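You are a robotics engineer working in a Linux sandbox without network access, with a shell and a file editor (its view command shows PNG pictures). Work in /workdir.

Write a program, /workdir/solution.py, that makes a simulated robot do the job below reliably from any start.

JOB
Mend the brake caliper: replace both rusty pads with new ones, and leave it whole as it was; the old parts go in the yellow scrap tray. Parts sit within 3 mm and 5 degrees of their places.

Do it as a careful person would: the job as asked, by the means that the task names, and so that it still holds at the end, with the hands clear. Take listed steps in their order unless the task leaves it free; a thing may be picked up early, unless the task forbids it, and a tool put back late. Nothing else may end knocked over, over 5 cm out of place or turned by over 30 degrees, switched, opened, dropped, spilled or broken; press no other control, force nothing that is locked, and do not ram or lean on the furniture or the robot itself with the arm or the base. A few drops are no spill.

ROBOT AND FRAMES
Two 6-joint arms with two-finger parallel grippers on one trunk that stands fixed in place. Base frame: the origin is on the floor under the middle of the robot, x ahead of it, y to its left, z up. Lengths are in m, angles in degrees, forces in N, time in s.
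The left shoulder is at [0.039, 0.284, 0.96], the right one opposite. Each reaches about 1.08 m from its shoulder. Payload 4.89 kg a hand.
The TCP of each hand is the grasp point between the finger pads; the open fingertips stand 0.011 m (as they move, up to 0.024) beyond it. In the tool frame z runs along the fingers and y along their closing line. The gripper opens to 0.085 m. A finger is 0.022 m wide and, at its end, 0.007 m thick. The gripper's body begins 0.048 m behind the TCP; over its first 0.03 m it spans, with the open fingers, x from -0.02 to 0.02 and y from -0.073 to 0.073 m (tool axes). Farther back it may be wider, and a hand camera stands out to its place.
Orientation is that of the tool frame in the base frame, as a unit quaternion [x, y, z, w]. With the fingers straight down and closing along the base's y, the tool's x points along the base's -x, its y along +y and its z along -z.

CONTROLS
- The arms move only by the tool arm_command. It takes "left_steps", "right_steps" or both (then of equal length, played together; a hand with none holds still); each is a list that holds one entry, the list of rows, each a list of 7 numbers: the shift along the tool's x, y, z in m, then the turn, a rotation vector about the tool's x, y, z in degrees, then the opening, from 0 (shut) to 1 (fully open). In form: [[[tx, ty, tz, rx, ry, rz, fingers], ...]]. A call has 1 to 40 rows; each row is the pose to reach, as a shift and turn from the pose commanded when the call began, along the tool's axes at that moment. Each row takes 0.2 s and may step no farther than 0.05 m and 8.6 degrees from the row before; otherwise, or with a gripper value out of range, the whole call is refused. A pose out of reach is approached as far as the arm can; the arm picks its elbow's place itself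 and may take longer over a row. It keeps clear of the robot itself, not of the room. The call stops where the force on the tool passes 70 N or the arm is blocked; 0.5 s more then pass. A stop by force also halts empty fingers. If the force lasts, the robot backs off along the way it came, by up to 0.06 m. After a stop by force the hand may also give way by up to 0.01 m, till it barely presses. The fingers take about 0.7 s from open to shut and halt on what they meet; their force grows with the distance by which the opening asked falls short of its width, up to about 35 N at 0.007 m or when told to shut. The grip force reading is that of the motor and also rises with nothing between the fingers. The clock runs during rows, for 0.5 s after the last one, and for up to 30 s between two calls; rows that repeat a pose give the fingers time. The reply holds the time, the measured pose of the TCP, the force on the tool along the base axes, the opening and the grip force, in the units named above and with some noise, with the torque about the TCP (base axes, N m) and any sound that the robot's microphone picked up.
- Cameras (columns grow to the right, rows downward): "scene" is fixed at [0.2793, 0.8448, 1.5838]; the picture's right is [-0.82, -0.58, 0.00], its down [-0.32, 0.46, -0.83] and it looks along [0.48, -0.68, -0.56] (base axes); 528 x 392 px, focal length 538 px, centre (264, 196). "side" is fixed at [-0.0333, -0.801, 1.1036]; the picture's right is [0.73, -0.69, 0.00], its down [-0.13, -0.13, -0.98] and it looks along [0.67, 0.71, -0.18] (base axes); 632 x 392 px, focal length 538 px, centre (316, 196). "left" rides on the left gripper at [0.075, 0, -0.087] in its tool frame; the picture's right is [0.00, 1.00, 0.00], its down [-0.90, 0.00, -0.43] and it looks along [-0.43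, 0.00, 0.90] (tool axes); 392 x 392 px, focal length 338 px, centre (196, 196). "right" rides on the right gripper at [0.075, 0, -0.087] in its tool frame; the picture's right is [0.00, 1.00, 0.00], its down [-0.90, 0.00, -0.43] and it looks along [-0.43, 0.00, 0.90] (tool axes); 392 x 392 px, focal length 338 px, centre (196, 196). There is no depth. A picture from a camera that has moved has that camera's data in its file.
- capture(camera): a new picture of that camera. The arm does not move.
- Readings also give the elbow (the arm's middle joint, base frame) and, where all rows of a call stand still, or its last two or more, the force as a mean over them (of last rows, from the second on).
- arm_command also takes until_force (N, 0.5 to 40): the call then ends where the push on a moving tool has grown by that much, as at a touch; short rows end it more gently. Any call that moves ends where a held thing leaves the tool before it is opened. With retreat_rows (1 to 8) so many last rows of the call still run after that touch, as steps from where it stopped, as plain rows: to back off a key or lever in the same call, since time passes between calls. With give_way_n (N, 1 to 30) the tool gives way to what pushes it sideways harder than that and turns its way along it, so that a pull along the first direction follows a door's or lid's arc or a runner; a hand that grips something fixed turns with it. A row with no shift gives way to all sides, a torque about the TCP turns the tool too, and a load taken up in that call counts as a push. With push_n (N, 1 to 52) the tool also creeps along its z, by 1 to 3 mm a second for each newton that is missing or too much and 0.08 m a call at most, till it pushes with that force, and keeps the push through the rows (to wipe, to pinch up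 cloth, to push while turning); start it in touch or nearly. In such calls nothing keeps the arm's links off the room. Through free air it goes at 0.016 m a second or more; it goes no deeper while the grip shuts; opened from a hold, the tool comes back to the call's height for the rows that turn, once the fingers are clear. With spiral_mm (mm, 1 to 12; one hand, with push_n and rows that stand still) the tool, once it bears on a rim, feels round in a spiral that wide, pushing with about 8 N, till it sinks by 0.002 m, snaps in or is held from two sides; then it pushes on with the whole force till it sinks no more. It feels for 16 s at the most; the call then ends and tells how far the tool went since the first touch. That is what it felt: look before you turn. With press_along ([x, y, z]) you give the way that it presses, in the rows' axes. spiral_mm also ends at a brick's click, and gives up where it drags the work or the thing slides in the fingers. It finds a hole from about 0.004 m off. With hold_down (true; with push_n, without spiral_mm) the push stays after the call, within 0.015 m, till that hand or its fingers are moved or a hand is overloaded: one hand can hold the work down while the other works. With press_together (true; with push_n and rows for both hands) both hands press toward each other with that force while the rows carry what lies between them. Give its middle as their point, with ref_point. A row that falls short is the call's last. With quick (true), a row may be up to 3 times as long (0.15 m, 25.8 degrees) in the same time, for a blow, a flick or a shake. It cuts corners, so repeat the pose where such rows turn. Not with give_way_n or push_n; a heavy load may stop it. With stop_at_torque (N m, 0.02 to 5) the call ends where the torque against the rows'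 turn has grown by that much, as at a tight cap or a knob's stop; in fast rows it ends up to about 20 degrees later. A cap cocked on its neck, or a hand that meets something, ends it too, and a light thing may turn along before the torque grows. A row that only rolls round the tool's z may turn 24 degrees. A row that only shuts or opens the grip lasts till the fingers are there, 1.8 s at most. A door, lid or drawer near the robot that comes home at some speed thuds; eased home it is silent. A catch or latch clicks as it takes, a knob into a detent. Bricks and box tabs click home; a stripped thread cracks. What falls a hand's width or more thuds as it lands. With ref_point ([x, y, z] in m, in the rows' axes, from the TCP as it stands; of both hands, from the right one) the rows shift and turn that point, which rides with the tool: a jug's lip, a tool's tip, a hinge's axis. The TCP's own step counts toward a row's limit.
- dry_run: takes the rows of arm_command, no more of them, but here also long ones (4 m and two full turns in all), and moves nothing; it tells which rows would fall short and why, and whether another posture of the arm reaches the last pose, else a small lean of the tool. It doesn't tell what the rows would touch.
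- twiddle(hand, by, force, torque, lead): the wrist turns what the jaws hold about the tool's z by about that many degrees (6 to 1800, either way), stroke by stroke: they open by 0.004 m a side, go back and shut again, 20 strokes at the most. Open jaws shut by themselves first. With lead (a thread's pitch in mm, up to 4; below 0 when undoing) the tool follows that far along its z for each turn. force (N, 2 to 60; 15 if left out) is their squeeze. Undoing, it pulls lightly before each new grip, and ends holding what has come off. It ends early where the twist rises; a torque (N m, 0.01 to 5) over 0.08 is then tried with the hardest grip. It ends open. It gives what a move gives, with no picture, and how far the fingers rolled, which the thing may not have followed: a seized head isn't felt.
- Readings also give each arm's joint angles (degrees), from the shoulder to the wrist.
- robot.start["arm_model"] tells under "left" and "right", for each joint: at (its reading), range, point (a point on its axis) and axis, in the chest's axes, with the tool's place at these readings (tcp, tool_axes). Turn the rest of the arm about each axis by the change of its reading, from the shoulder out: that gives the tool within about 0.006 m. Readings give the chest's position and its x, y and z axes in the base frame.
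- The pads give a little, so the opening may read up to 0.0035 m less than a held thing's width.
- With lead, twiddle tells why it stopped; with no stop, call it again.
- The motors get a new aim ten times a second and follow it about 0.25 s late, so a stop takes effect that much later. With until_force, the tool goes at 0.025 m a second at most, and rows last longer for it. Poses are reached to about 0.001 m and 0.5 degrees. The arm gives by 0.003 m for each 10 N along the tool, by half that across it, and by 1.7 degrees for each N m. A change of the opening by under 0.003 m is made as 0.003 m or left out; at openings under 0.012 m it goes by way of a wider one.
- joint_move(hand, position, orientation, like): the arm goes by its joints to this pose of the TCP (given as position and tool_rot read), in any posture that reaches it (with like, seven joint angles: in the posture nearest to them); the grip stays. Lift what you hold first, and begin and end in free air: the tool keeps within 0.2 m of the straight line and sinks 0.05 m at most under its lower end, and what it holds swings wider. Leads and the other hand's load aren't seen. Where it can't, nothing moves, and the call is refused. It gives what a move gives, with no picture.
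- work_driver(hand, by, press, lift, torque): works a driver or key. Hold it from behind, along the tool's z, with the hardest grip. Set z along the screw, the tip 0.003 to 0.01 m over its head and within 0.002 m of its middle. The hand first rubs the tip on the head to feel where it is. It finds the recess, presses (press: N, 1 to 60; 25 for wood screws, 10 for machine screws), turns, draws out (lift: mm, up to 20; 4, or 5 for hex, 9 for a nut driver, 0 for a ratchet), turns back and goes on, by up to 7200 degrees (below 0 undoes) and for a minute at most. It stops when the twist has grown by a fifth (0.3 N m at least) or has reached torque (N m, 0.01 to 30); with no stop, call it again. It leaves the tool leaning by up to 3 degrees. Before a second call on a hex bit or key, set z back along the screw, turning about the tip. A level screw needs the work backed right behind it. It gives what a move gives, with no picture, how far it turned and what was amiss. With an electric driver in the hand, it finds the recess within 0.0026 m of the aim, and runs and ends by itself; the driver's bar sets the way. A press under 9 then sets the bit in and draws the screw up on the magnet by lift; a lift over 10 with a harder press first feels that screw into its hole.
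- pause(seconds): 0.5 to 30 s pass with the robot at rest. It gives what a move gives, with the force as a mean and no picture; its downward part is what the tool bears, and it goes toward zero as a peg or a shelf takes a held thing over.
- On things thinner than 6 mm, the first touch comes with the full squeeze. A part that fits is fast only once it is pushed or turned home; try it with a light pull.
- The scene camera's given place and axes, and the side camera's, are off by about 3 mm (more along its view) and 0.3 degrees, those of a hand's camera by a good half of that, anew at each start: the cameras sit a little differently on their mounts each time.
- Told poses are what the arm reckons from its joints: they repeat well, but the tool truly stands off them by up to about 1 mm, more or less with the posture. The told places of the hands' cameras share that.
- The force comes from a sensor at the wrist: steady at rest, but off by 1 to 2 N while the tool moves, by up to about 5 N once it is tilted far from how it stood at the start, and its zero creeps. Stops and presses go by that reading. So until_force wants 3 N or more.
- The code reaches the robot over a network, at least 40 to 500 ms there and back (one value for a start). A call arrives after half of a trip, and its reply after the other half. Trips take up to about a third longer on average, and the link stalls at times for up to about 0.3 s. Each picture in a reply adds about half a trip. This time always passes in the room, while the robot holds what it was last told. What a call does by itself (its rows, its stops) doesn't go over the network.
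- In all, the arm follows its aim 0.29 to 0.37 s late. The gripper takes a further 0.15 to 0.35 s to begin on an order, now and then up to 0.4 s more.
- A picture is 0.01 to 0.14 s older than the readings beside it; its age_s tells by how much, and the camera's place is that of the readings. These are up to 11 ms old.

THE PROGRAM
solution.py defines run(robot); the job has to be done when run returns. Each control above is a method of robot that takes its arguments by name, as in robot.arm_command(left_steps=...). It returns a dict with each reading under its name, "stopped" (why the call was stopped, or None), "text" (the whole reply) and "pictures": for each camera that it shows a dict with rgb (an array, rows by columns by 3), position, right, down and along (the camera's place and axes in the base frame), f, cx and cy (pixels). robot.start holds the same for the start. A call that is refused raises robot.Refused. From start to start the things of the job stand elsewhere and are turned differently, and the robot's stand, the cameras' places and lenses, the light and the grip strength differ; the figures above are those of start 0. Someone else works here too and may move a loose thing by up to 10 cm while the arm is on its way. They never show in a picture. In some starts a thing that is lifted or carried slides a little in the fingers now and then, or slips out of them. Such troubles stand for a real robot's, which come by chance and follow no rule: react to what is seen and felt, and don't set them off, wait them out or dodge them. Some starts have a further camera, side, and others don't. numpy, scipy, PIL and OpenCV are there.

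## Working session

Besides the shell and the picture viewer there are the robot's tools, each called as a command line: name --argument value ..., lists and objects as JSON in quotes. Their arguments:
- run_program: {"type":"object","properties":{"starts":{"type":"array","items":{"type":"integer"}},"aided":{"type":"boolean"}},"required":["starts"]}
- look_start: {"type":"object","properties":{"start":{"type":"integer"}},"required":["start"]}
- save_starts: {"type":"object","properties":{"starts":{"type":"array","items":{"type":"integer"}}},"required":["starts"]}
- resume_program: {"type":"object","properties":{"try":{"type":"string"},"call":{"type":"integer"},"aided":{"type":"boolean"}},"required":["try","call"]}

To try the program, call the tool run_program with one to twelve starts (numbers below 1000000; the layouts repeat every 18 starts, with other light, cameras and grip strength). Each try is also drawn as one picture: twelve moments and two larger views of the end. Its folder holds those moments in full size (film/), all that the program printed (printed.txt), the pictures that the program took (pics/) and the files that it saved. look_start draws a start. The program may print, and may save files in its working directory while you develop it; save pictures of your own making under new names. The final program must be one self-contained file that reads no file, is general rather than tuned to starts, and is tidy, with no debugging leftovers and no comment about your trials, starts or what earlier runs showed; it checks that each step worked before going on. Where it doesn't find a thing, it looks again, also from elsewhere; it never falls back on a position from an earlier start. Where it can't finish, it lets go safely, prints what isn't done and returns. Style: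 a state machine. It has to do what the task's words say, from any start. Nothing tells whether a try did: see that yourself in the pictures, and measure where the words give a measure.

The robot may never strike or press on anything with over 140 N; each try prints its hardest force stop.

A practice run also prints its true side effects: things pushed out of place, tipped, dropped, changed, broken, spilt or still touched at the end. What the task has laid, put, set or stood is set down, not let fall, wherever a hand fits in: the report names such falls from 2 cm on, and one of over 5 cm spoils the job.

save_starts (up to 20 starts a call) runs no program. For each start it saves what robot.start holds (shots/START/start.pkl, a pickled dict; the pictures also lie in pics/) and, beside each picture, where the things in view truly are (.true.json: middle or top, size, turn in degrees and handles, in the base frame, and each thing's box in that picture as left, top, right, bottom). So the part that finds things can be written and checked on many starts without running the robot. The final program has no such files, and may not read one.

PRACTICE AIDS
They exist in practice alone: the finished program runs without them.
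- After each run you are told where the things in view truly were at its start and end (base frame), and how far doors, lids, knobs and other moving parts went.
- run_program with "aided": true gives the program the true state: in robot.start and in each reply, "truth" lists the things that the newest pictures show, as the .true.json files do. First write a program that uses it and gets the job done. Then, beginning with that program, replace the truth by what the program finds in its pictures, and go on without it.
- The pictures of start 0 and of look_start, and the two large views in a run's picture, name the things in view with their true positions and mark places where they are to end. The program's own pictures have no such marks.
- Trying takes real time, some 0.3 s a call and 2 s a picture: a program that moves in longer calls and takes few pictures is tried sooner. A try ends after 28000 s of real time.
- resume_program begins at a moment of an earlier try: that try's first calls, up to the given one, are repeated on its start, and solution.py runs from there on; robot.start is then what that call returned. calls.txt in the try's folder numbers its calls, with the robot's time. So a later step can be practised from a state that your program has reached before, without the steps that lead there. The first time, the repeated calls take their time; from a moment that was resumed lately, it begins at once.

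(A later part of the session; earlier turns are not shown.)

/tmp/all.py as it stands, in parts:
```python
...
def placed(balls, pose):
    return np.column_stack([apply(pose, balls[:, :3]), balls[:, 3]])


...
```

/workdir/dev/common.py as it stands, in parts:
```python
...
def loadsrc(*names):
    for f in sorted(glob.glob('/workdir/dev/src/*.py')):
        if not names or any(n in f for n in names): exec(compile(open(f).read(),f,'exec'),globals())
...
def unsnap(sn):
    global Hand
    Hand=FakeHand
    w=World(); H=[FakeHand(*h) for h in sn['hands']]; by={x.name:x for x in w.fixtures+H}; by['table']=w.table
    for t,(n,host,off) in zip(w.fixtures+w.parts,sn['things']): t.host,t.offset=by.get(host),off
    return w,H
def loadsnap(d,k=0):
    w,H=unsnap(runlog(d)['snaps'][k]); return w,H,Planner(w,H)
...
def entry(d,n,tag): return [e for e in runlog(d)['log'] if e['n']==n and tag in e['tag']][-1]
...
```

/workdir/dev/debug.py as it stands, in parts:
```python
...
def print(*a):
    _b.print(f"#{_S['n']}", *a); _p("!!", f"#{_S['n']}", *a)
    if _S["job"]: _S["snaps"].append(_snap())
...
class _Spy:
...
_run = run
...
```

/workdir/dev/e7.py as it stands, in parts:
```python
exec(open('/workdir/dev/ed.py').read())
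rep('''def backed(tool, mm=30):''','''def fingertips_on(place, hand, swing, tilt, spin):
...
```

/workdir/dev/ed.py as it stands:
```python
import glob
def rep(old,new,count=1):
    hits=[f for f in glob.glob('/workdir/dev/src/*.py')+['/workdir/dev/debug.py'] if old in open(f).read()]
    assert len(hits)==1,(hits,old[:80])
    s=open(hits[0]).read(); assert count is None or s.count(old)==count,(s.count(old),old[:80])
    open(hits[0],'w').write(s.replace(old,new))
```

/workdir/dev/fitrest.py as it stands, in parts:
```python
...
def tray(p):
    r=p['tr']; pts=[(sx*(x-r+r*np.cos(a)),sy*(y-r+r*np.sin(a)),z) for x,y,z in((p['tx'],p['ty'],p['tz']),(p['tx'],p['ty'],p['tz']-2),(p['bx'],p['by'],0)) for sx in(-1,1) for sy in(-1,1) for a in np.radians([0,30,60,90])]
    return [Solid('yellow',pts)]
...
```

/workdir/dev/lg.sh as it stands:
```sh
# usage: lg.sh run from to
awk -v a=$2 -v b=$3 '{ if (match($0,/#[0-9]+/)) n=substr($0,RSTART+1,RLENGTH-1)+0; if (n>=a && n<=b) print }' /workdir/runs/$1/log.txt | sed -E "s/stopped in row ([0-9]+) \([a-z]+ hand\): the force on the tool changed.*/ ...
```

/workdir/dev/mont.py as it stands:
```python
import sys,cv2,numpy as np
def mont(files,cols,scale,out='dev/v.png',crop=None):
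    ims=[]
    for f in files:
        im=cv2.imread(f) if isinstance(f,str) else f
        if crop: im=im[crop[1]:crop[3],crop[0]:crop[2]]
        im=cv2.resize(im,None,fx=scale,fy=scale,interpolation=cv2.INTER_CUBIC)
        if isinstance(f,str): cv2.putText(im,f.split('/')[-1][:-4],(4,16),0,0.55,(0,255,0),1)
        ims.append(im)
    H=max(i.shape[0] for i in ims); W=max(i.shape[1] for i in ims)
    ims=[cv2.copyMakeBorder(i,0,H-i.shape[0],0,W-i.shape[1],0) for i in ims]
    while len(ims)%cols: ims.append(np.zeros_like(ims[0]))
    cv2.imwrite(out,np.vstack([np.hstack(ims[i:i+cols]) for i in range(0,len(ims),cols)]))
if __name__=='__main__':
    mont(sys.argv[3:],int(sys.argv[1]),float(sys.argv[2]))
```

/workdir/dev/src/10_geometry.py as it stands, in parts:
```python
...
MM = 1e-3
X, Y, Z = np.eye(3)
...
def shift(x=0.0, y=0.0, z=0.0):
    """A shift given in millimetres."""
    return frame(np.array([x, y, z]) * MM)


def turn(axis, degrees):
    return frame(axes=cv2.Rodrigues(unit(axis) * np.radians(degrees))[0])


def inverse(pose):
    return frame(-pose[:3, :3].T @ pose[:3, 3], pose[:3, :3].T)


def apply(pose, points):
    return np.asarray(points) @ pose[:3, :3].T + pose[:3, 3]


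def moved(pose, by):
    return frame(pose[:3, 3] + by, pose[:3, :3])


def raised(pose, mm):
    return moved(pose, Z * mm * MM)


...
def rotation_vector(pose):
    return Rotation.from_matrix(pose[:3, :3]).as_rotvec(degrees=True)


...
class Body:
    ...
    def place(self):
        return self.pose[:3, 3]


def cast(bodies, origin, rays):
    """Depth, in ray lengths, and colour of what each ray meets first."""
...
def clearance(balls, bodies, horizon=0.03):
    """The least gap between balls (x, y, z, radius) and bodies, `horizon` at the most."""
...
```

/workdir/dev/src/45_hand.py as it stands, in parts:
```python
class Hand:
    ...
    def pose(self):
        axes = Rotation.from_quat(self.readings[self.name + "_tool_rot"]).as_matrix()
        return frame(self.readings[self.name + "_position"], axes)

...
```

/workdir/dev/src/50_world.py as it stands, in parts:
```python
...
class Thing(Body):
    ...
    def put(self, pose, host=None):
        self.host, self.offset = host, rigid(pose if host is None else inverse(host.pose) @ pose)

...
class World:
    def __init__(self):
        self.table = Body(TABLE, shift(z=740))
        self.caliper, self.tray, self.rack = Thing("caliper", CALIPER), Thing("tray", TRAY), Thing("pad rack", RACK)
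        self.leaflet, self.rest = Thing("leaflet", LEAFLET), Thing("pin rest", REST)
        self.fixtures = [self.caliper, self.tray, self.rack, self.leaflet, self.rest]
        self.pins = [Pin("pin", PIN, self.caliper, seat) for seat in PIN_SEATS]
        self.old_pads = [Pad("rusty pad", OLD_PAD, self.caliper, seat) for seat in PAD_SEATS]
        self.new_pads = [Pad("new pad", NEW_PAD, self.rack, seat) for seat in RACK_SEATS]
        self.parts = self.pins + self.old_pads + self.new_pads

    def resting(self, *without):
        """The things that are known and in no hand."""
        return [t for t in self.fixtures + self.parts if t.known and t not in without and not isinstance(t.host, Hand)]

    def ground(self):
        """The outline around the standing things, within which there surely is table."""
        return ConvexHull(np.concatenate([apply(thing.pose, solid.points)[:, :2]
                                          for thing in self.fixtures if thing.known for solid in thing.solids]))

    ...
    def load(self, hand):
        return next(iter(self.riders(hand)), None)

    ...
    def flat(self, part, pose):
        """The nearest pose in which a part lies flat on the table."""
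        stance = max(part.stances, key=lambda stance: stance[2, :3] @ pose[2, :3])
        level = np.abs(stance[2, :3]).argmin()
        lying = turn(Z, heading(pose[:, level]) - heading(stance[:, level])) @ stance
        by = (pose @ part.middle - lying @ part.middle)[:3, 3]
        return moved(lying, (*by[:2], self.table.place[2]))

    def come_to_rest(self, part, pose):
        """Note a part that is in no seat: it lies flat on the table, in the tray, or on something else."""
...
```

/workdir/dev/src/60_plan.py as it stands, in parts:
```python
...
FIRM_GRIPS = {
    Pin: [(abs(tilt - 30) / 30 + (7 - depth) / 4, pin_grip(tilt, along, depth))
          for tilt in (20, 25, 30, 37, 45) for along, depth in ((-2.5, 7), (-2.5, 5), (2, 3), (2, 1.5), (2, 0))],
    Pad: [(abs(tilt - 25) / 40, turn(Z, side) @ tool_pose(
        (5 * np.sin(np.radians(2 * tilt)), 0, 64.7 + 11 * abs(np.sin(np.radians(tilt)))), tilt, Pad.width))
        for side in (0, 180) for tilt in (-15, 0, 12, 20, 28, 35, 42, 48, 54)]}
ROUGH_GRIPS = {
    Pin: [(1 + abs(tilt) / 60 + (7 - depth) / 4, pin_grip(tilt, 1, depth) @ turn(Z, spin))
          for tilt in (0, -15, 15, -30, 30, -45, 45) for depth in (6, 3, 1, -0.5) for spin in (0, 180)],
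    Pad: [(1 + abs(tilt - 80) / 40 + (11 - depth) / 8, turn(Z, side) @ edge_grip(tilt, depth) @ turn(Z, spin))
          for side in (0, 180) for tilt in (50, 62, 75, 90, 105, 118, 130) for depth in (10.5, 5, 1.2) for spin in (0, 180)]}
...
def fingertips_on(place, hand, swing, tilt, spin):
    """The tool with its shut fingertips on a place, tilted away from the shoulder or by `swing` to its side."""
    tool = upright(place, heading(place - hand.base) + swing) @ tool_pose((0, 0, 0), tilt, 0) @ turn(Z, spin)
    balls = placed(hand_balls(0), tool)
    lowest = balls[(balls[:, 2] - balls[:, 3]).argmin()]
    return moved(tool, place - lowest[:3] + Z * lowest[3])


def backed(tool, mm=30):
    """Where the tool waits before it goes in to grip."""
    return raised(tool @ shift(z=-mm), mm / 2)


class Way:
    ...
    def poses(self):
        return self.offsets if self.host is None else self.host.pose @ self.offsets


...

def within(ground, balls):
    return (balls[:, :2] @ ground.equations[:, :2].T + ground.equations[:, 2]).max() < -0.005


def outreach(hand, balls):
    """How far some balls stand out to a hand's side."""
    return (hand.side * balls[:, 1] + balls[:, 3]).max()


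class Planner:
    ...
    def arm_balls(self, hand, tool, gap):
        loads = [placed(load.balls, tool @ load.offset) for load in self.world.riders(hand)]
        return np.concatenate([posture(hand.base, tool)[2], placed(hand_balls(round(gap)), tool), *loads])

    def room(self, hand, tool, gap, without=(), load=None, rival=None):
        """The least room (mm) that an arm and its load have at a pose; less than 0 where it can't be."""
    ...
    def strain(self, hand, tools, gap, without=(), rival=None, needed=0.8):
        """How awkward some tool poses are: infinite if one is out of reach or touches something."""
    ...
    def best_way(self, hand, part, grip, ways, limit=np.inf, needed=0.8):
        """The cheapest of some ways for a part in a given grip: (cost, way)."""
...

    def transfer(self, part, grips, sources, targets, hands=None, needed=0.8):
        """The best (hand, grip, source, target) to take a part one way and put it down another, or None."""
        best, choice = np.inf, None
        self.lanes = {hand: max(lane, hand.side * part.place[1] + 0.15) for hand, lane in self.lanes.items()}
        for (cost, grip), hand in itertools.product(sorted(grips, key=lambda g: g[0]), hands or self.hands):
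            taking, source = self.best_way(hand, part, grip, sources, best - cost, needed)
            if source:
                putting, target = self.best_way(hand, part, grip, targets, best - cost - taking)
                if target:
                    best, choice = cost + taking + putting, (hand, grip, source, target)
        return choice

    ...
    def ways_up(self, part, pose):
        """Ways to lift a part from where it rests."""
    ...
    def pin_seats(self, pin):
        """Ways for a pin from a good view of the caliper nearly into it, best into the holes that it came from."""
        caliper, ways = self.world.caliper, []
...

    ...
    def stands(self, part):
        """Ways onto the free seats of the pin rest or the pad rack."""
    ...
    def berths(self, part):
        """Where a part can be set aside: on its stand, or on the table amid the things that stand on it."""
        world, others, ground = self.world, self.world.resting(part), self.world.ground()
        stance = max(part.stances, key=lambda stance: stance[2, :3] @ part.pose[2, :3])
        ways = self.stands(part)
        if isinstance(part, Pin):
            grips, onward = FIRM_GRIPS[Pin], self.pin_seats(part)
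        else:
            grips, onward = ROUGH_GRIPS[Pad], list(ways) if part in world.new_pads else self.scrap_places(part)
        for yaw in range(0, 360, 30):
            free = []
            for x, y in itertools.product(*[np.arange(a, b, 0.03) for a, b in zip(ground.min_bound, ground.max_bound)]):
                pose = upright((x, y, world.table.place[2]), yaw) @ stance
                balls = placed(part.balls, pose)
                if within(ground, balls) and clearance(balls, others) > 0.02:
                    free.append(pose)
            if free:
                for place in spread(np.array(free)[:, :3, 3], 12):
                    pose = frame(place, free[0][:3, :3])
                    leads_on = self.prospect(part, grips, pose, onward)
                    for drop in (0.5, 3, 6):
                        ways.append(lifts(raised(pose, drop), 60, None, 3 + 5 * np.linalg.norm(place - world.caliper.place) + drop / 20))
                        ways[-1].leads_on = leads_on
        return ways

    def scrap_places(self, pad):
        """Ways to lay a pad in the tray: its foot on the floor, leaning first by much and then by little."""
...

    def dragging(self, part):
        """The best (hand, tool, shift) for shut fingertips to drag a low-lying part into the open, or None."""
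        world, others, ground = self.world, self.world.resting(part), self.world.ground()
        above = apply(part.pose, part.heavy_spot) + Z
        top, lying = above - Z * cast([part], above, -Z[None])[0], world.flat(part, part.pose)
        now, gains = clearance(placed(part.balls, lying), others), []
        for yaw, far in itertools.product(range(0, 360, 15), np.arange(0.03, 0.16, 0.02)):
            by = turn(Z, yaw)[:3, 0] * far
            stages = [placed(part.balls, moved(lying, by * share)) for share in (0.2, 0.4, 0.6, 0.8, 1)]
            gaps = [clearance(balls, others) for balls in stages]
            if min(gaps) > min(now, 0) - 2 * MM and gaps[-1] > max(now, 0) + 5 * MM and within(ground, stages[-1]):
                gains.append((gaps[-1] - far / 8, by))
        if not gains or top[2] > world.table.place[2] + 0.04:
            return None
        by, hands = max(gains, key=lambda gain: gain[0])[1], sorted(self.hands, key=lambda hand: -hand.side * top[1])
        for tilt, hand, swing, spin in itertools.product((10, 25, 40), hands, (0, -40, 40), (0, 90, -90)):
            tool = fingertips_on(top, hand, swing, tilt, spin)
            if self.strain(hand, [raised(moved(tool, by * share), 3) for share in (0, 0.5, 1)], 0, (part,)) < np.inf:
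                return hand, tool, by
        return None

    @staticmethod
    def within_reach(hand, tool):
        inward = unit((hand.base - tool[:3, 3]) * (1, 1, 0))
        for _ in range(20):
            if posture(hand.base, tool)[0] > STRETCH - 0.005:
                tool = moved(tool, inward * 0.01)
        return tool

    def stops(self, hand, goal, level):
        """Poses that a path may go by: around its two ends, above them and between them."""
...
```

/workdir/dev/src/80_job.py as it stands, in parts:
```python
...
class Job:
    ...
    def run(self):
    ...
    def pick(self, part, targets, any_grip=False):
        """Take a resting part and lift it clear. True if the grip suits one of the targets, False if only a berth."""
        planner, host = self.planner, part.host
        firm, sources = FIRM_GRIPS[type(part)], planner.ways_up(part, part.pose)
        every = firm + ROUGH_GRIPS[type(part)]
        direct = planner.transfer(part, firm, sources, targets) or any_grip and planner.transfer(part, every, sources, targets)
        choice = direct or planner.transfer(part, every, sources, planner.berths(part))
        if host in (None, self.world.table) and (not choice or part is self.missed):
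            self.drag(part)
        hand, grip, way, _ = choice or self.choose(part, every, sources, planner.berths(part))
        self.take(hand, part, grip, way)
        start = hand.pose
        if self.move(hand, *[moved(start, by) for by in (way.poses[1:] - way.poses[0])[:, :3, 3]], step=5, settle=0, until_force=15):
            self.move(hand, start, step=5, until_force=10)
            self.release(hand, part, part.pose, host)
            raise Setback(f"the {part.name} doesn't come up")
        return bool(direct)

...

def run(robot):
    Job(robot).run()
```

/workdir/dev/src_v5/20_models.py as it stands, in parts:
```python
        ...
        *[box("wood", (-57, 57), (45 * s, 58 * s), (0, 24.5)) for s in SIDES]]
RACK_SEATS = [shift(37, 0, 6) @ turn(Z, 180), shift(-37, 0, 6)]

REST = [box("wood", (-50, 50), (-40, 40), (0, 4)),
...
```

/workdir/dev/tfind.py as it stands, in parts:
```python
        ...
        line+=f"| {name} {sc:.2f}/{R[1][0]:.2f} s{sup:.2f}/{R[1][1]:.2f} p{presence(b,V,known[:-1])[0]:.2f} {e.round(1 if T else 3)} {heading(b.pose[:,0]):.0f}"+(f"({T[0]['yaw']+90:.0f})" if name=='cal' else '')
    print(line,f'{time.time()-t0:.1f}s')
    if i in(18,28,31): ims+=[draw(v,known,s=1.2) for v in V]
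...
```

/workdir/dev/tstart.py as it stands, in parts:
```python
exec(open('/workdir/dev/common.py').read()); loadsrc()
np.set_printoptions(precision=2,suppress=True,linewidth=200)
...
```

```bash
cd /workdir; cat > dev/t.py <<'EOF'
exec(open('/workdir/dev/common.py').read()); loadsrc()
np.set_printoptions(precision=1,suppress=True,linewidth=200)
S=pickle.load(open('dev/stuck.pkl','rb')); ims=[]
for r,sn,k in S:
    w,H=unsnap(sn); p=w.parts[k]; P=Planner(w,H)
    if '333' in r: w.come_to_rest(p,entry(r,383,'seek pin')['pose'])
    if '337' in r: continue
    im=np.full((600,600,3),255,np.uint8); px=lambda q:(np.column_stack([300-q[:,1]*800,560-(q[:,0]-0.55)*800])).astype(np.int32)
    for t in w.resting():
        for s in t.solids: cv2.polylines(im,[cv2.convexHull(px(apply(t.pose,s.points)))],True,(0,0,255) if t is p else (90,90,90))
    g=w.ground(); cv2.polylines(im,[px(g.points[g.vertices])],True,(0,200,0)); ims.append(im)
    others=w.resting(p); lying=w.flat(p,p.pose); now=clearance(placed(p.balls,lying),others); print(r,now/MM)
    L=[]
    for yaw, far in itertools.product(range(0, 360, 15), np.arange(0.03, 0.16, 0.02)):
        by = turn(Z, yaw)[:3, 0] * far
        stages = [placed(p.balls, moved(lying, by * share)) for share in (0.2, 0.4, 0.6, 0.8, 1)]
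        gaps = np.array([clearance(balls, others) for balls in stages])/MM
        L.append((gaps[-1],yaw,round(far,2),gaps,within(g,stages[-1])))
    for l in sorted(L,key=lambda l:-l[3].min()-l[0])[:5]: print('   ',l[1:])
    if '330' in r:
        p.put(w.flat(p,moved(p.pose,X*0.03)),w.table); src=P.ways_up(p,p.pose); B=P.berths(p); print(len(B),len(P.stands(p)))
        ok=[(h,c,gr) for c,gr in ROUGH_GRIPS[Pad] for h in H if P.best_way(h,p,gr,src)[1]]
        print([(h.name,round(c,2)) for h,c,g in ok])
        for h,c,gr in ok[:4]:
            print(h.name,sum(P.strain(h,[q@gr for q in b.poses],38,(p,))<np.inf for b in B))
mont(ims,2,1)
EOF
python3 dev/t.py
```

```text
019_start330 6.00481836987443
    (15, np.float64(0.13), array([30. , 30. , 28.3, 30. , 30. ]), np.True_)
    (15, np.float64(0.15), array([30., 28., 30., 30., 30.]), np.True_)
    (15, np.float64(0.11), array([26.5, 30. , 27.1, 30. , 30. ]), np.True_)
    (15, np.float64(0.09), array([22.8, 30. , 29.7, 27.2, 30. ]), np.True_)
    (15, np.float64(0.07), array([19.1, 30. , 30. , 29.1, 27. ]), np.True_)
433 1
[('right', 1.81), ('left', 1.81), ('right', 2.5), ('left', 2.5), ('right', 2.5), ('left', 2.5), ('right', 2.98), ('left', 2.98), ('right', 2.98), ('left', 2.98), ('right', 1.51), ('left', 1.51), ('right', 1.51), ('left', 1.51), ('right', 2.2), ('left', 2.2), ('right', 2.2), ('left', 2.2), ('right', 2.67), ('left', 2.67), ('right', 2.67), ('left', 2.67), ('right', 1.19), ('left', 1.19), ('right', 1.19), ('left', 1.19), ('right', 1.88), ('left', 1.88), ('right', 1.88), ('left', 1.88), ('right', 2.35), ('left', 2.35), ('right', 2.35), ('left', 2.35), ('right', 1.31), ('left', 1.31), ('right', 1.31), ('left', 1.31), ('right', 2.0), ('left', 2.0), ('right', 2.0), ('left', 2.0), ('right', 2.48), ('left',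 2.48), ('right', 2.48), ('left', 2.48)]
right 58
left 127
right 66
left 135
019_start336 -7.655089592195846
    (45, np.float64(0.15), array([-12.4, -12.5, -12.5,  -9.9,  14. ]), np.True_)
    (90, np.float64(0.09), array([-7.6, -7.6, -7.6, -7.6, -0.6]), np.True_)
    (75, np.float64(0.09), array([-7.6, -7.6, -7.6, -7.5, -5.3]), np.True_)
    (45, np.float64(0.13), array([-10.7, -12.4, -12.5, -12.5,  -2. ]), np.True_)
    (75, np.float64(0.07), array([-7.6, -7.6, -7.6, -7.6, -7.5]), np.True_)
019_start333 12.653965021260435
    (210, np.float64(0.15), array([20.6, 30. , 30. , 30. , 30. ]), np.False_)
    (195, np.float64(0.15), array([19.7, 26.8, 30. , 30. , 30. ]), np.False_)
    (210, np.float64(0.13), array([19.5, 30. , 30. , 30. , 30. ]), np.False_)
    (195, np.float64(0.13), array([18.8, 24.9, 30. , 30. , 30. ]), np.False_)
    (210, np.float64(0.11), array([18.2, 28.1, 30. , 30. , 30. ]), np.False_)
019_start338 -8.814347642899241
    (180, np.float64(0.15), array([-6.8, -8.4, -9.1, -6.8, 16.6]), np.False_)
    (165, np.float64(0.15), array([-8.2, -9. , -7.4, -9. , 12. ]), np.False_)
    (195, np.float64(0.15), array([-6.8, -9.2, -7.8, -8.4, 11.3]), np.False_)
    (240, np.float64(0.15), array([-7.8, -7.4, -9. , -6.8,  2.1]), np.False_)
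    (255, np.float64(0.15), array([-9. , -8.7, -9.6, -6.8,  1.6]), np.False_)
```

View /workdir/dev/v.png

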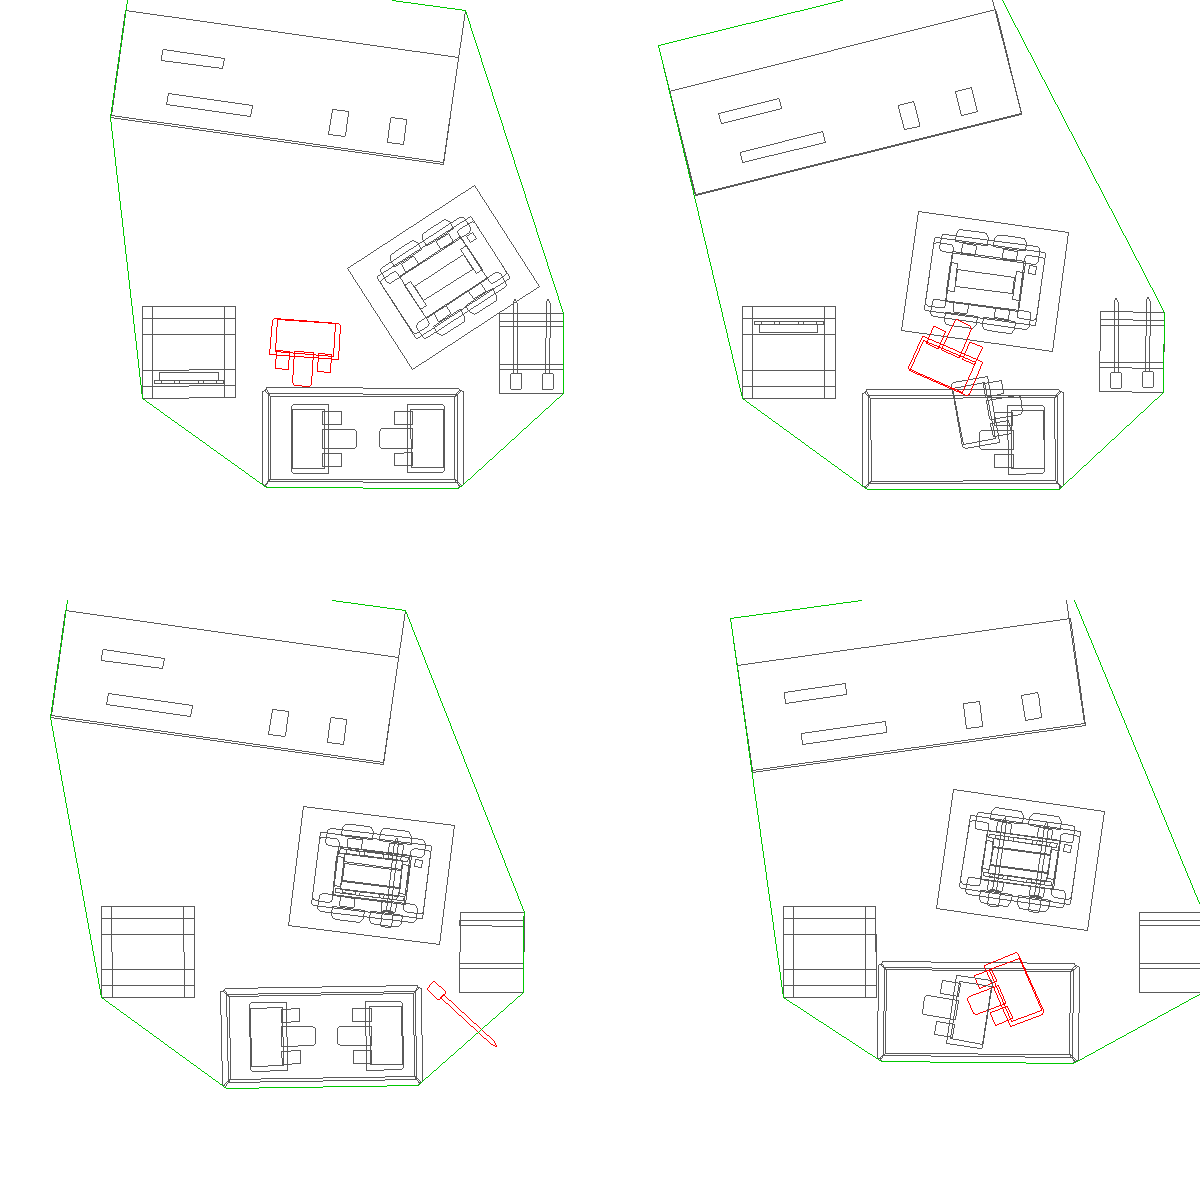

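```bash
cd /workdir; cat > dev/e8.py <<'EOF'
exec(open('/workdir/dev/ed.py').read())
rep('''RACK_SEATS = [shift(37, 0, 6) @ turn(Z, 180), shift(-37, 0, 6)]
''','''# The pads come facing each other, but either slot also takes one the other way round.
RACK_SEATS = [shift(37, 0, 6) @ turn(Z, 180), shift(-37, 0, 6), shift(27, 0, 6), shift(-27, 0, 6) @ turn(Z, 180)]
''')
rep('''for seat in RACK_SEATS]
        self.parts''','''for seat in RACK_SEATS[:2]]
        self.parts''')
rep('''def within(ground, balls):
    return (balls[:, :2] @ ground.equations[:, :2].T + ground.equations[:, 2]).max() < -0.005
''','''def inset(ground, points):
    """How far all of some points are inside an outline on the table (m)."""
    return -(points[..., :2] @ ground.equations[:, :2].T + ground.equations[:, 2]).max()
''')
rep("if within(ground, balls) and clearance","if inset(ground, balls) > 0.005 and clearance")
rep('''            stages = [placed(part.balls, moved(lying, by * share)) for share in (0.2, 0.4, 0.6, 0.8, 1)]
            gaps = [clearance(balls, others) for balls in stages]
            if min(gaps) > min(now, 0) - 2 * MM and gaps[-1] > max(now, 0) + 5 * MM and within(ground, stages[-1]):
''','''            gaps = [clearance(placed(part.balls, moved(lying, by * share)), others) for share in (0.2, 0.4, 0.6, 0.8, 1)]
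            if min(gaps) > min(now, 0) - 2 * MM and gaps[-1] > max(now, -7 * MM) + 5 * MM and inset(ground, top + by) > 0.02:
''')
EOF
python3 dev/e8.py; cat > dev/t.py <<'EOF'
exec(open('/workdir/dev/common.py').read()); loadsrc()
np.set_printoptions(precision=1,suppress=True,linewidth=200)
S=pickle.load(open('dev/stuck.pkl','rb'))
def tr(P,p):
    t0=time.time(); every=FIRM_GRIPS[type(p)]+ROUGH_GRIPS[type(p)]
    t=P.transfer(p,every,P.ways_up(p,p.pose),P.scrap_places(p) if p.name=='rusty pad' else P.berths(p))
    print('   transfer',t and (t[0].name,getattr(t[3].host,'name',None),t[3].poses[0][:3,3]/MM,rotation_vector(t[3].poses[0])),f'{time.time()-t0:.1f}s'); return t
for r,sn,k in S:
    w,H=unsnap(sn); p=w.parts[k]; P=Planner(w,H)
    if '333' in r: w.come_to_rest(p,entry(r,383,'seek pin')['pose'])
    if '337' in r: continue
    w.come_to_rest(p,p.pose); print(r,p.name,getattr(p.host,'name',p.host))
    tr(P,p)
    for _ in range(3):
        c=P.dragging(p); print('   drag',c and (c[0].name,c[1][:3,3]/MM,c[2]/MM))
        if not c: break
        p.put(w.flat(p,moved(p.pose,c[2])),w.table)
        if tr(P,p): break
EOF
python3 dev/t.py
```

```text
019_start330 new pad <__main__.Body object at 0x7f85aeb7f8c0>
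   transfer None 1.9s
   drag ('right', array([827.2,  -2.3, 779.9]), array([30.,  0.,  0.]))
   transfer ('right', 'pad rack', array([836.5, 138.9, 746.6]), array([0. , 0. , 0.1])) 1.9s
019_start336 new pad None
   transfer None 1.8s
   drag None
019_start333 pin <__main__.Body object at 0x7f85ae324410>
   transfer ('right', None, array([849.7,  80. , 747.9]), array([   3. ,    1.8, -120. ])) 2.6s
   drag ('right', array([ 765.5, -166.7,  779.7]), array([-43.3, -25. ,   0. ]))
   transfer ('right', 'pin rest', array([ 776.7, -259.7,  761.2]), array([ 0. ,  0.1, -0.2])) 1.6s
019_start338 rusty pad None
   transfer None 0.2s
   drag ('right', array([ 766.1, -136.6,  793.5]), array([  -0., -130.,    0.]))
   transfer None 0.2s
   drag ('right', array([ 767.1, -267.3,  773.1]), array([-29. ,  -7.8,   0. ]))
   transfer None 0.2s
   drag None
```

```bash
cd /workdir; cat > dev/t.py <<'EOF'
exec(open('/workdir/dev/common.py').read()); loadsrc()
np.set_printoptions(precision=1,suppress=True,linewidth=200)
S=pickle.load(open('dev/stuck.pkl','rb'))
r,sn,k=S[-1]; w,H=unsnap(sn); p=w.parts[k]; P=Planner(w,H); w.come_to_rest(p,p.pose)
every=FIRM_GRIPS[Pad]+ROUGH_GRIPS[Pad]; src=P.ways_up(p,p.pose)
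print([(h.name,round(c,1)) for c,gr in every for h in H if P.best_way(h,p,gr,src)[1]])
t0=time.time(); t=P.transfer(p,every,src,P.berths(p)); print(t and t[3].poses[0][:3,3],time.time()-t0)
r,sn,k=S[1]; w,H=unsnap(sn); p=w.parts[k]; P=Planner(w,H)
above = apply(p.pose, p.heavy_spot) + Z; top=above - Z * cast([p], above, -Z[None])[0]; print(top/MM, clearance(placed(p.balls,w.flat(p,p.pose)),w.resting(p))/MM)
by=Y*0.09
for tilt in (0,10,25,40):
  for h in H:
    for sw in (0,-40,40):
        print(tilt,h.name,sw,[[round(P.room(h,raised(moved(fingertips_on(top,h,sw,tilt,sp),by*s),3),0,(p,)),0) for s in (0,.5,1)] for sp in (0,90)])
    break
EOF
python3 dev/t.py | sed 's/np.float64//g'
```

```text
[]
None 1.8476712703704834
[794.9 -57.6 780.1] -7.655089592195846
0 right 0 [[(23.0), 30.0, 30.0], [(24.0), (27.0), (28.0)]]
0 right -40 [[(22.0), 30.0, 30.0], [(24.0), 30.0, 30.0]]
0 right 40 [[(19.0), (28.0), (28.0)], [(16.0), (21.0), (21.0)]]
10 right 0 [[(23.0), 30.0, 30.0], [(24.0), 30.0, 30.0]]
10 right -40 [[(22.0), 30.0, 30.0], [(16.0), 30.0, 30.0]]
10 right 40 [[(19.0), (28.0), (28.0)], [(24.0), 30.0, 30.0]]
25 right 0 [[(23.0), 30.0, 30.0], [(20.0), 30.0, 30.0]]
25 right -40 [[(22.0), 30.0, 30.0], [(16.0), 30.0, 30.0]]
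25 right 40 [[(19.0), (28.0), (28.0)], [(24.0), 30.0, 30.0]]
40 right 0 [[(20.0), 30.0, 30.0], [(16.0), (27.0), 30.0]]
40 right -40 [[(20.0), 30.0, 30.0], [(12.0), (27.0), (27.0)]]
40 right 40 [[(18.0), (28.0), (28.0)], [(20.0), (25.0), 30.0]]
```

```bash
cd /workdir; cat > dev/e9.py <<'EOF'
exec(open('/workdir/dev/ed.py').read())
s=open('/workdir/dev/src/60_plan.py').read()
a=s.index('    def dragging(self, part):'); b=s.index('    @staticmethod\n    def within_reach')
s=s[:a]+'''    def way_out(self, part, top):
        """The shift that gives a part the most room: to the middle of the tray if its top is over that, else across the table."""
        world, others, ground = self.world, self.world.resting(part), self.world.ground()
        x, y, _ = apply(inverse(world.tray.pose), top) / MM
        if abs(x) < 62 and abs(y) < 125:
            return world.tray.pose[:3, :3] @ (-x, np.clip(y, -60, 60) - y, 0) * MM
        lying = world.flat(part, part.pose)
        now, best, choice = clearance(placed(part.balls, lying), others), -np.inf, np.zeros(3)
        for yaw, far in itertools.product(range(0, 360, 15), np.arange(0.03, 0.16, 0.02)):
            by = turn(Z, yaw)[:3, 0] * far
            gaps = [clearance(placed(part.balls, moved(lying, by * share)), others) for share in (0.2, 0.4, 0.6, 0.8, 1)]
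            useful = min(gaps) > min(now, 0) - 2 * MM and gaps[-1] > max(now, -7 * MM) + 5 * MM
            if useful and inset(ground, top + by) > 0.02 and gaps[-1] - far / 8 > best:
                best, choice = gaps[-1] - far / 8, by
        return choice

    def dragging(self, part):
        """(hand, tool, shift) for shut fingertips to drag a low-lying part into the open, or None."""
        above = apply(part.pose, part.heavy_spot) + Z
        top = above - Z * cast([part], above, -Z[None])[0]
        by, hands = self.way_out(part, top), sorted(self.hands, key=lambda hand: -hand.side * top[1])
        if np.linalg.norm(by) > 0.01 and top[2] < self.world.table.place[2] + 0.05:
            for tilt, hand, swing, spin in itertools.product((10, 25, 40), hands, (0, -40, 40), (0, 90, -90)):
                tool = fingertips_on(top, hand, swing, tilt, spin)
                if self.strain(hand, [raised(moved(tool, by * share), 3) for share in (0, 0.5, 1)], 0, (part,)) < np.inf:
                    return hand, tool, by
        return None

'''+s[b:]
open('/workdir/dev/src/60_plan.py','w').write(s)
rep('''        if host in (None, self.world.table) and (not choice''','''        if host in (None, self.world.table, self.world.tray) and (not choice''')
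rep('''def run(robot):
    t0 = _time.process_time()
    try: _run(_Spy(robot))''','''def run(robot):
    t0 = _time.process_time()
    spy = _Spy(robot)
    if robot.start["time_s"] > 1:
        rows = [[[0, 0, 0, 0, 0, 0, 1.0]] * 6]
        spy.start = dict(robot.start); spy.start.update(robot.arm_command(left_steps=rows, right_steps=rows))
        spy.start["pictures"] = {h: robot.capture(camera=h)["pictures"][h] for h in ("left", "right", "scene")}
        spy.start["arm_model"] = {"left": {"point": [[0.06, 0.42, 0.0]]}, "right": {"point": [[0.06, -0.42, 0.0]]}}
    try: _run(spy)''')
EOF
python3 dev/e9.py; bash dev/build.sh; for r in 330 336 338; do echo $r; grep -n "" runs/019_start$r/printed.txt | cut -c1-90 | head -12; done; sed -n '116,120p' runs/019_start330/calls.txt;  sed -n '169,173p' runs/019_start336/calls.txt; tail -4 runs/019_start338/calls.txt
```

```text
1932 solution.py
330
1:#100 (let fall)
2:#103 fit_pad: the new pad slipped out of the fingers
3:#118 fit_pad: no hand can take the new pad to its place
4:#132 fit_pad: no hand can take the new pad to its place
5:#146 fit_pad: no hand can take the new pad to its place
6:#160 fit_pad: no hand can take the new pad to its place
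7:#174 fit_pad: no hand can take the new pad to its place
8:#188 fit_pad: no hand can take the new pad to its place
9:#202 fit_pad: no hand can take the new pad to its place
10:#216 fit_pad: no hand can take the new pad to its place
11:#230 fit_pad: no hand can take the new pad to its place
12:#244 fit_pad: no hand can take the new pad to its place
336
1:#74 scrap_pad: the rusty pad slipped out of the fingers
2:#95 scrap_pad: the rusty pad slipped out of the fingers
3:#129 (let fall)
4:#132 scrap_pad: the rusty pad slipped out of the fingers
5:#154 (let fall)
6:#157 fit_pad: the new pad slipped out of the fingers
7:#171 fit_pad: no hand can take the new pad to its place
8:#185 fit_pad: no hand can take the new pad to its place
9:#199 fit_pad: no hand can take the new pad to its place
10:#213 fit_pad: no hand can take the new pad to its place
11:#227 fit_pad: no hand can take the new pad to its place
12:#241 fit_pad: no hand can take the new pad to its place
338
1:#75 (let fall)
2:#78 scrap_pad: the rusty pad slipped out of the fingers
3:#100 (let fall)
4:#103 scrap_pad: the rusty pad slipped out of the fingers
5:#153 (let fall)
6:#156 fit_pad: the new pad slipped out of the fingers
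7:#178 (let fall)
8:#181 fit_pad: the new pad slipped out of the fingers
9:#304 Both pads are changed.
116 265.8 s capture
117 268.8 s arm_command
118 268.9 s capture
119 301.9 s arm_command
120 304.6 s arm_command
169 411.2 s capture
170 414.3 s arm_command
171 414.4 s capture
172 431.3 s arm_command
173 433.9 s arm_command
301 789.0 s capture
302 792.0 s arm_command
303 792.1 s capture
304 800.8 s arm_command
```

resume_program --try "019_start330" --call 118 --aided true

```text
start 330: the program ran to its end; ended at 1705 s after 593 calls; force stops 0; side effects: none; picture: runs/022_start330/film.png
truly, at the start (base frame, m): red caliper middle [0.904, -0.179, 0.784], turned -57.0 degrees; new blue pad middle [0.842, 0.14, 0.787], turned -90.0 degrees; new blue pad middle [0.778, 0.14, 0.787], turned 90.0 degrees; pad pin middle [0.884, -0.161, 0.82], turned -57.0 degrees; pad pin middle [0.912, -0.205, 0.82], turned -57.0 degrees; rusty pad middle [0.923, -0.167, 0.807], turned -57.0 degrees; rusty pad middle [0.885, -0.191, 0.807], turned 123.0 degrees; scrap top [0.703, -0.08, 0.744], turned -90.0 degrees; yellow scrap tray middle [0.703, -0.08, 0.754], turned -90.0 degrees
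truly, at the end (base frame, m): red caliper middle [0.905, -0.18, 0.784], turned -57.0 degrees; new blue pad middle [0.889, -0.189, 0.807], turned 123.0 degrees; new blue pad middle [0.921, -0.17, 0.807], turned -58.0 degrees; pad pin middle [0.819, -0.27, 0.761], turned -90.0 degrees; pad pin middle [0.822, -0.31, 0.761], turned -90.0 degrees; rusty pad middle [0.702, -0.031, 0.748], turned -180.0 degrees; rusty pad middle [0.702, -0.139, 0.748], turned -180.0 degrees; scrap top [0.703, -0.08, 0.744], turned -90.0 degrees
#43 scrap_pad: the rusty pad isn't where it should be
#87 fit_pad: the new pad was hemmed in
#589 Not done: 0 rusty pad(s) not in the tray, 0 new pad(s) not fitted, 2 pin(s) not home.
```

resume_program --try "019_start336" --call 171 --aided true

```text
start 336: the program ran to its end; ended at 1043 s after 256 calls; force stops 0; side effects: bp worn1 was dropped, not set down; picture: runs/023_start336/film.png
truly, at the start (base frame, m): red caliper middle [0.897, -0.107, 0.784], turned -98.0 degrees; new blue pad middle [0.842, 0.14, 0.787], turned -90.0 degrees; new blue pad middle [0.778, 0.14, 0.787], turned 90.0 degrees; pad pin middle [0.893, -0.08, 0.82], turned -98.0 degrees; pad pin middle [0.886, -0.131, 0.82], turned -98.0 degrees; rusty pad middle [0.919, -0.11, 0.807], turned -98.0 degrees; rusty pad middle [0.875, -0.104, 0.807], turned 82.0 degrees; scrap top [0.703, -0.08, 0.744], turned -90.0 degrees; yellow scrap tray middle [0.703, -0.08, 0.754], turned -90.0 degrees
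truly, at the end (base frame, m): red caliper middle [0.897, -0.107, 0.784], turned -98.0 degrees; new blue pad middle [0.842, 0.14, 0.787], turned -90.0 degrees; new blue pad middle [0.816, -0.059, 0.766], turned -108.0 degrees; pad pin middle [0.819, -0.27, 0.762], turned -90.0 degrees; pad pin middle [0.82, -0.311, 0.761], turned -90.0 degrees; rusty pad middle [0.703, -0.019, 0.748], turned -91.0 degrees; rusty pad middle [0.701, -0.139, 0.748], turned -178.0 degrees; scrap top [0.703, -0.08, 0.744], turned -90.0 degrees
#55 fit_pad: no hand can take the new pad to its place
#69 fit_pad: no hand can take the new pad to its place
#83 fit_pad: no hand can take the new pad to its place
#97 fit_pad: no hand can take the new pad to its place
#111 fit_pad: no hand can take the new pad to its place
#125 fit_pad: no hand can take the new pad to its place
#139 fit_pad: no hand can take the new pad to its place
#153 fit_pad: no hand can take the new pad to its place
#167 fit_pad: no hand can take the new pad to its place
#181 fit_pad: no hand can take the new pad to its place
#195 fit_pad: no hand can take the new pad to its place
#209 fit_pad: no hand can take the new pad to its place
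#223 fit_pad: no hand can take the new pad to its place
#237 fit_pad: no hand can take the new pad to its place
#251 fit_pad: no hand can take the new pad to its place
#252 Not done: 0 rusty pad(s) not in the tray, 2 new pad(s) not fitted, 2 pin(s) not home.
```

```bash
cd /workdir; bash dev/lg.sh 022_start330 0 260 130 | grep -E "==|seek|took|!!|see pin|push_n" | head -70; echo; bash dev/lg.sh 023_start336 0 70 150 | grep -E "==|seek|took|!!|push_n|see"
```

```text
 #40 seek pin q0.59 err [1.4 -0.3 0.2] yaw -0.1/0 tilt 0.0/90 in pin rest [-34. -20.4 21.5] [0. 0. -0.] 6s
 #40 seek pin q0.57 err [-0.6 -0. 1.2] yaw 0.0/0 tilt 0.0/90 in pin rest [-36. 19.8 21.5] [0. 0. 0.1] 5s
 #40 seek rusty pad q0.72 c0.59 err [0.6 -0.2 0.3] yaw -149.0/-90 tilt 91.8/90 in tray [0.3 -100.2 11.1] [-69.8 72.4 71.3] 16s
 #40 seek new pad q0.91 c0.58 err [-0.2 -0.1 0.1] yaw 175.8/-4 tilt 90.0/90 in table [850.8 -7.9 12.2] [-125.1 4.6 125.1] 16s
== #40 scrap_pad cpu 68
!! #43 scrap_pad: the rusty pad isn't where it should be
 #57 seek rusty pad q0.31 c0.48 FAILED 6s
 #71 seek rusty pad q0.37 c0.43 FAILED 12s
 #81 seek rusty pad q0.37 c0.46 err [0.5 0.7 -1.7] yaw 26.0/-90 tilt 88.9/90 in tray [-1.3 91. 7.4] [69.4 -67. 68.1] 16s
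== #81 fit_pad cpu 131
 #86 522s r {'push_n': 8} F[-3.6 -0.3 8.4] gap 0.0 
!! #87 fit_pad: the new pad was hemmed in
 #101 seek new pad q0.95 c0.56 err [-0.2 0.7 1.1] yaw 175.6/-4 tilt 90.0/90 in table [878.7 -7.7 12.2] [-125.1 4.8 125.1] 6s
== #101 fit_pad cpu 148
 took new pad right tip [4.8 0. 73.6] t54 cam [-0.6 0. -0.8] gap 23.9
== #118 fit_pad cpu 150
 took new pad left tip [2.5 -0. 67.5] t15 cam [1. -0. 0.3] gap 23.9
== #132 fit_pad cpu 159
 took new pad right tip [-4.1 0. 69.9] t28 cam [0.9 -0. -0.5] gap 23.9
== #147 thread_pin cpu 161
 #150 see pin q0.75 err [-1. -0.6 0.5] yaw -0.1/0 tilt 0.0/90 in pin rest [-35.9 -20.8 21.1] [0. 0. -0.1]
 took pin right tip [-2.5 0. -7. ] t30 cam [-0.9 0. -0.5] gap 13.6
 #155 see pin rest q0.96 
 #159 see pin q0.84 err [-0.3 -0.3 0.8] yaw -0.0/0 tilt 0.1/90 in pin rest [-31.6 -20. 21.5] [-0. 0. -0.1]
== #159 thread_pin cpu 167
 #161 see pin q0.76 err [-0.5 -0.3 0.7] yaw -0.1/0 tilt 0.1/90 in pin rest [-31.7 -20. 21.3] [0. 0. -0.2]
 took pin right tip [-2.5 0. -7. ] t30 cam [-0.9 0. -0.5] gap 13.6
 #166 see pin rest q0.96 
 #170 see pin q0.79 err [-0.5 -0.5 0.5] yaw 0.0/0 tilt 0.2/90 in pin rest [-31.9 -20.2 21.5] [0. 0. -0.1]
== #170 thread_pin cpu 173
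 #172 see pin q0.76 err [-0.6 -0.3 0.4] yaw 0.1/0 tilt 0.2/90 in pin rest [-32. -20. 21.4] [0. 0. -0.1]
 took pin right tip [-2.5 0. -7. ] t30 cam [-0.9 0. -0.5] gap 13.6
 #177 see pin rest q0.95 
 #181 see pin q0.79 err [0.2 -0.1 0.4] yaw 0.1/0 tilt 0.2/90 in pin rest [-32.5 -19.8 21.4] [-0. 0. -0.1]
== #181 thread_pin cpu 179
 #183 see pin q0.81 err [0.1 -0.2 0.2] yaw 0.1/0 tilt 0.3/90 in pin rest [-32.6 -19.8 21.3] [0. 0. -0.]
 took pin right tip [-2.5 0. -7. ] t30 cam [-0.9 0. -0.5] gap 13.6
 #188 see pin rest q0.95 
 #192 see pin q0.82 err [-0.6 0.1 -0.6] yaw 0.3/0 tilt 0.3/90 in pin rest [-33. -19.7 21.3] [-0. 0. 0.1]
== #192 thread_pin cpu 185
 #194 see pin q0.88 err [-0.5 0.1 -0.7] yaw 0.2/0 tilt 0.3/90 in pin rest [-32.9 -19.6 21.2] [-0. 0. 0.]
 took pin right tip [-2.5 0. -7. ] t30 cam [-0.9 0. -0.5] gap 13.6
 #199 see pin rest q0.95 
 #203 see pin q0.85 err [-0.5 -0.3 0.5] yaw 0.2/0 tilt 0.3/90 in pin rest [-31.8 -20.1 21.5] [-0. 0. 0.1]
== #203 thread_pin cpu 191
 #205 see pin q0.75 err [-0.6 -0.3 0.4] yaw 0.1/0 tilt 0.3/90 in pin rest [-31.9 -20. 21.4] [-0. 0. 0.]
 took pin right tip [-2.5 0. -7. ] t30 cam [-0.9 0. -0.5] gap 13.6
 #210 see pin rest q0.95 
 #214 see pin q0.82 err [-0.4 -0.1 0.5] yaw 0.1/0 tilt 0.3/90 in pin rest [-31.9 -19.5 21.5] [0. 0. -0.1]
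== #214 thread_pin cpu 196
 #216 see pin q0.89 err [-0.3 -0.4 0.4] yaw 0.0/0 tilt 0.3/90 in pin rest [-31.8 -19.8 21.4] [0. 0. -0.1]
 took pin right tip [-2.5 0. -7. ] t30 cam [-0.9 0. -0.5] gap 13.6
 #221 see pin rest q0.95 
 #225 see pin q0.85 err [-0.4 -0.2 0.3] yaw 0.1/0 tilt 0.4/90 in pin rest [-31.8 -20.1 21.5] [0. 0. -0.1]
== #225 thread_pin cpu 202
 #227 see pin q0.81 err [-0.4 -0.1 0.2] yaw 0.2/0 tilt 0.4/90 in pin rest [-31.9 -20. 21.4] [0. 0. 0.1]
 took pin right tip [-2.5 0. -7. ] t30 cam [-0.9 0. -0.5] gap 13.6
 #232 see pin rest q0.95 
 #236 see pin q0.76 err [-0.6 -0.5 0.5] yaw 0.1/0 tilt 0.4/90 in pin rest [-32. -20. 21.4] [0. 0. -0.1]
== #236 thread_pin cpu 207
 #238 see pin q0.76 err [-0.5 -0.3 0.4] yaw 0.1/0 tilt 0.4/90 in pin rest [-31.9 -19.8 21.4] [0. 0. -0.1]
 took pin right tip [-2.5 0. -7. ] t30 cam [-0.9 0. -0.5] gap 13.6
 #243 see pin rest q0.96 
 #247 see pin q0.81 err [-0.2 -0.2 0.6] yaw 0.1/0 tilt 0.4/90 in pin rest [-31.5 -20. 21.5] [0. 0. -0.]
== #247 thread_pin cpu 213
 #249 see pin q0.79 err [-0.1 -0.2 0.5] yaw 0.1/0 tilt 0.4/90 in pin rest [-31.4 -20. 21.5] [-0. 0. -0.]
 took pin right tip [-2.5 0. -7. ] t30 cam [-0.9 0. -0.5] gap 13.6
 #254 see pin rest q0.96 
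 #258 see pin q0.78 err [-0.2 -0. 0.4] yaw 0.1/0 tilt 0.4/90 in pin rest [-31.7 -19.8 21.5] [0. 0. -0.1]
== #258 thread_pin cpu 218

 #30 seek pin q0.64 err [2.6 0.5 1.8] yaw -0.1/0 tilt 0.0/90 in pin rest [-33.5 -20.1 21.5] [0. 0. 0.1] 5s
 #30 seek pin q0.58 err [0.9 0.4 0.8] yaw 0.2/0 tilt 0.0/90 in pin rest [-36.3 20.5 21.5] [0. 0. 0.4] 4s
 #30 seek rusty pad q0.32 c0.55 FAILED 12s
 #40 seek rusty pad q0.40 c0.55 err [1.7 -1.5 -1.2] yaw 176.5/-81 tilt 87.5/88 in None [721.3 -78.1 762.7] [68.2 -72.6 85.3] 16s
 #40 seek rusty pad q0.76 c0.29 err [-1.3 -0.9 -0.1] yaw -174.6/-89 tilt 90.2/90 in tray [-1. 101. 11.] [69.3 68.2 -65.6] 16s
 #40 seek new pad q0.61 c0.36 err [1.8 0.6 0.3] yaw 67.4/-24 tilt 89.7/91 in None [772. -47.4 766. ] [109.4 -3.4 102.2] 16s
== #40 scrap_pad cpu 96
 #44 see rusty pad q0.65 err [-0.4 -0.5 -0.8] yaw -179.0/-81 tilt 88.3/88 in None [721.2 -78.5 761. ] [67.5 -74.9 85.9]
 took rusty pad right tip [-2.9 0. 74.6] t75 cam [0.3 -0. -1. ] gap 24.0
 #50 see tray q0.85 err [-0.6 0.8 -0.2] yaw 179.9/0 tilt 0.1/0
 #55 see rusty pad q0.53 err [-1.7 0. 1.4] yaw -3.7/-1 tilt 90.7/90 in tray [40.4 -62.4 5.5] [-0.8 -90.8 -0.8]
== #55 fit_pad cpu 98
!! #55 fit_pad: no hand can take the new pad to its place
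== #69 fit_pad cpu 110
!! #69 fit_pad: no hand can take the new pad to its place
```

```bash
cd /workdir; cat > dev/t.py <<'EOF'
exec(open('/workdir/dev/common.py').read()); loadsrc()
np.set_printoptions(precision=1,suppress=True,linewidth=200)
e=entry('022_start330',161,'see pin'); w,H=unsnap(e['before'])
for t in w.fixtures+w.parts: print(t.name,getattr(t.host,'name',None),t.known and (t.offset[:3,3]/MM,rotation_vector(t.offset)))
P=Planner(w,H); print({h.name:l for h,l in P.lanes.items()})
pin=w.parts[e['k']]
for needed in (0.8,):
    t=P.transfer(pin,FIRM_GRIPS[Pin],P.ways_up(pin,pin.pose),P.pin_seats(pin)); print(t and t[0].name)
h=H[0]; grip=FIRM_GRIPS[Pin][10][1]
for way in P.pin_seats(pin)[::9]:
    tools=[p@grip for p in way.poses]; tools.append(backed(tools[0]))
    print(way.cost,[round(float(P.room(h,t,28,(pin,))),1) for t in tools],[round(float(outreach(h,P.arm_balls(h,t,28))),3) for t in tools])
w,H,P=loadsnap('023_start336',0); p=[p for p in w.new_pads if p.host is None][0]
above = apply(p.pose, p.heavy_spot) + Z; top=above - Z * cast([p], above, -Z[None])[0]; print(top/MM,P.way_out(p,top))
others=w.resting(p); lying=w.flat(p,p.pose); print(clearance(placed(p.balls,lying),others)/MM)
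L=[]
for yaw, far in itertools.product(range(0, 360, 15), np.arange(0.03, 0.16, 0.02)):
    by = turn(Z, yaw)[:3, 0] * far
    gaps = np.array([clearance(placed(p.balls, moved(lying, by * share)), others) for share in (0.2, 0.4, 0.6, 0.8, 1)])/MM
    L.append((gaps[-1],yaw,round(float(far),2),gaps))
for l in sorted(L,key=lambda l:-l[3].min()-l[0])[:6]: print('   ',l[1:])
EOF
python3 dev/t.py
```

```text
caliper None (array([ 904.4, -179.3,  739.3]), array([  -0.3,    0.2, -147.2]))
tray None (array([703.4, -79.5, 738.3]), array([ 0. ,  0. , -0.2]))
pad rack None (array([809.6, 139.7, 738.6]), array([ 0. , -0.1, -0.1]))
leaflet None (array([1175.,  -10.,  740.]), array([  0.,   0., -14.]))
pin rest None (array([ 808.2, -290.2,  740.4]), array([0.1, 0.1, 0.1]))
pin pin rest (array([-31.6, -20. ,  21.5]), array([-0. ,  0. , -0.1]))
pin pin rest (array([-36. ,  19.8,  21.5]), array([0. , 0. , 0.1]))
rusty pad tray (array([-1.3, 91. ,  7.4]), array([ 69.4, -67. ,  68.1]))
rusty pad tray (array([   0.3, -100.2,   11.1]), array([-69.8,  72.4,  71.3]))
new pad caliper (array([23.8, -0.5, 26. ]), array([ -1.3,  -0.3, 179.9]))
new pad caliper (array([-24.2,   0.5,  25.5]), array([-0.1, -0.7, -0.1]))
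{'right': np.float64(0.5901), 'left': np.float64(0.5899)}
None
10.006248048094749 [-inf, -inf, -inf, -inf, -inf, -inf] [0.371, 0.365, 0.36, 0.36, 0.369, 0.37]
10.006248048094742 [-inf, -inf, -inf, -inf, -inf, -inf] [0.39, 0.383, 0.377, 0.378, 0.388, 0.389]
[795.9 -57.7 779.1] [0. 0. 0.]
-7.653796968788757
    (45, 0.15, array([-12.3, -12.3, -12.3,  -9.9,  14.1]))
    (90, 0.09, array([-7.7, -7.7, -7.7, -7.7, -3. ]))
    (75, 0.09, array([-7.7, -7.7, -7.7, -7.7, -6. ]))
    (45, 0.13, array([-11.5, -12.3, -12.3, -12.3,  -1.9]))
    (60, 0.03, array([-7.7, -7.7, -7.7, -7.7, -7.7]))
    (75, 0.03, array([-7.7, -7.7, -7.7, -7.7, -7.7]))
```

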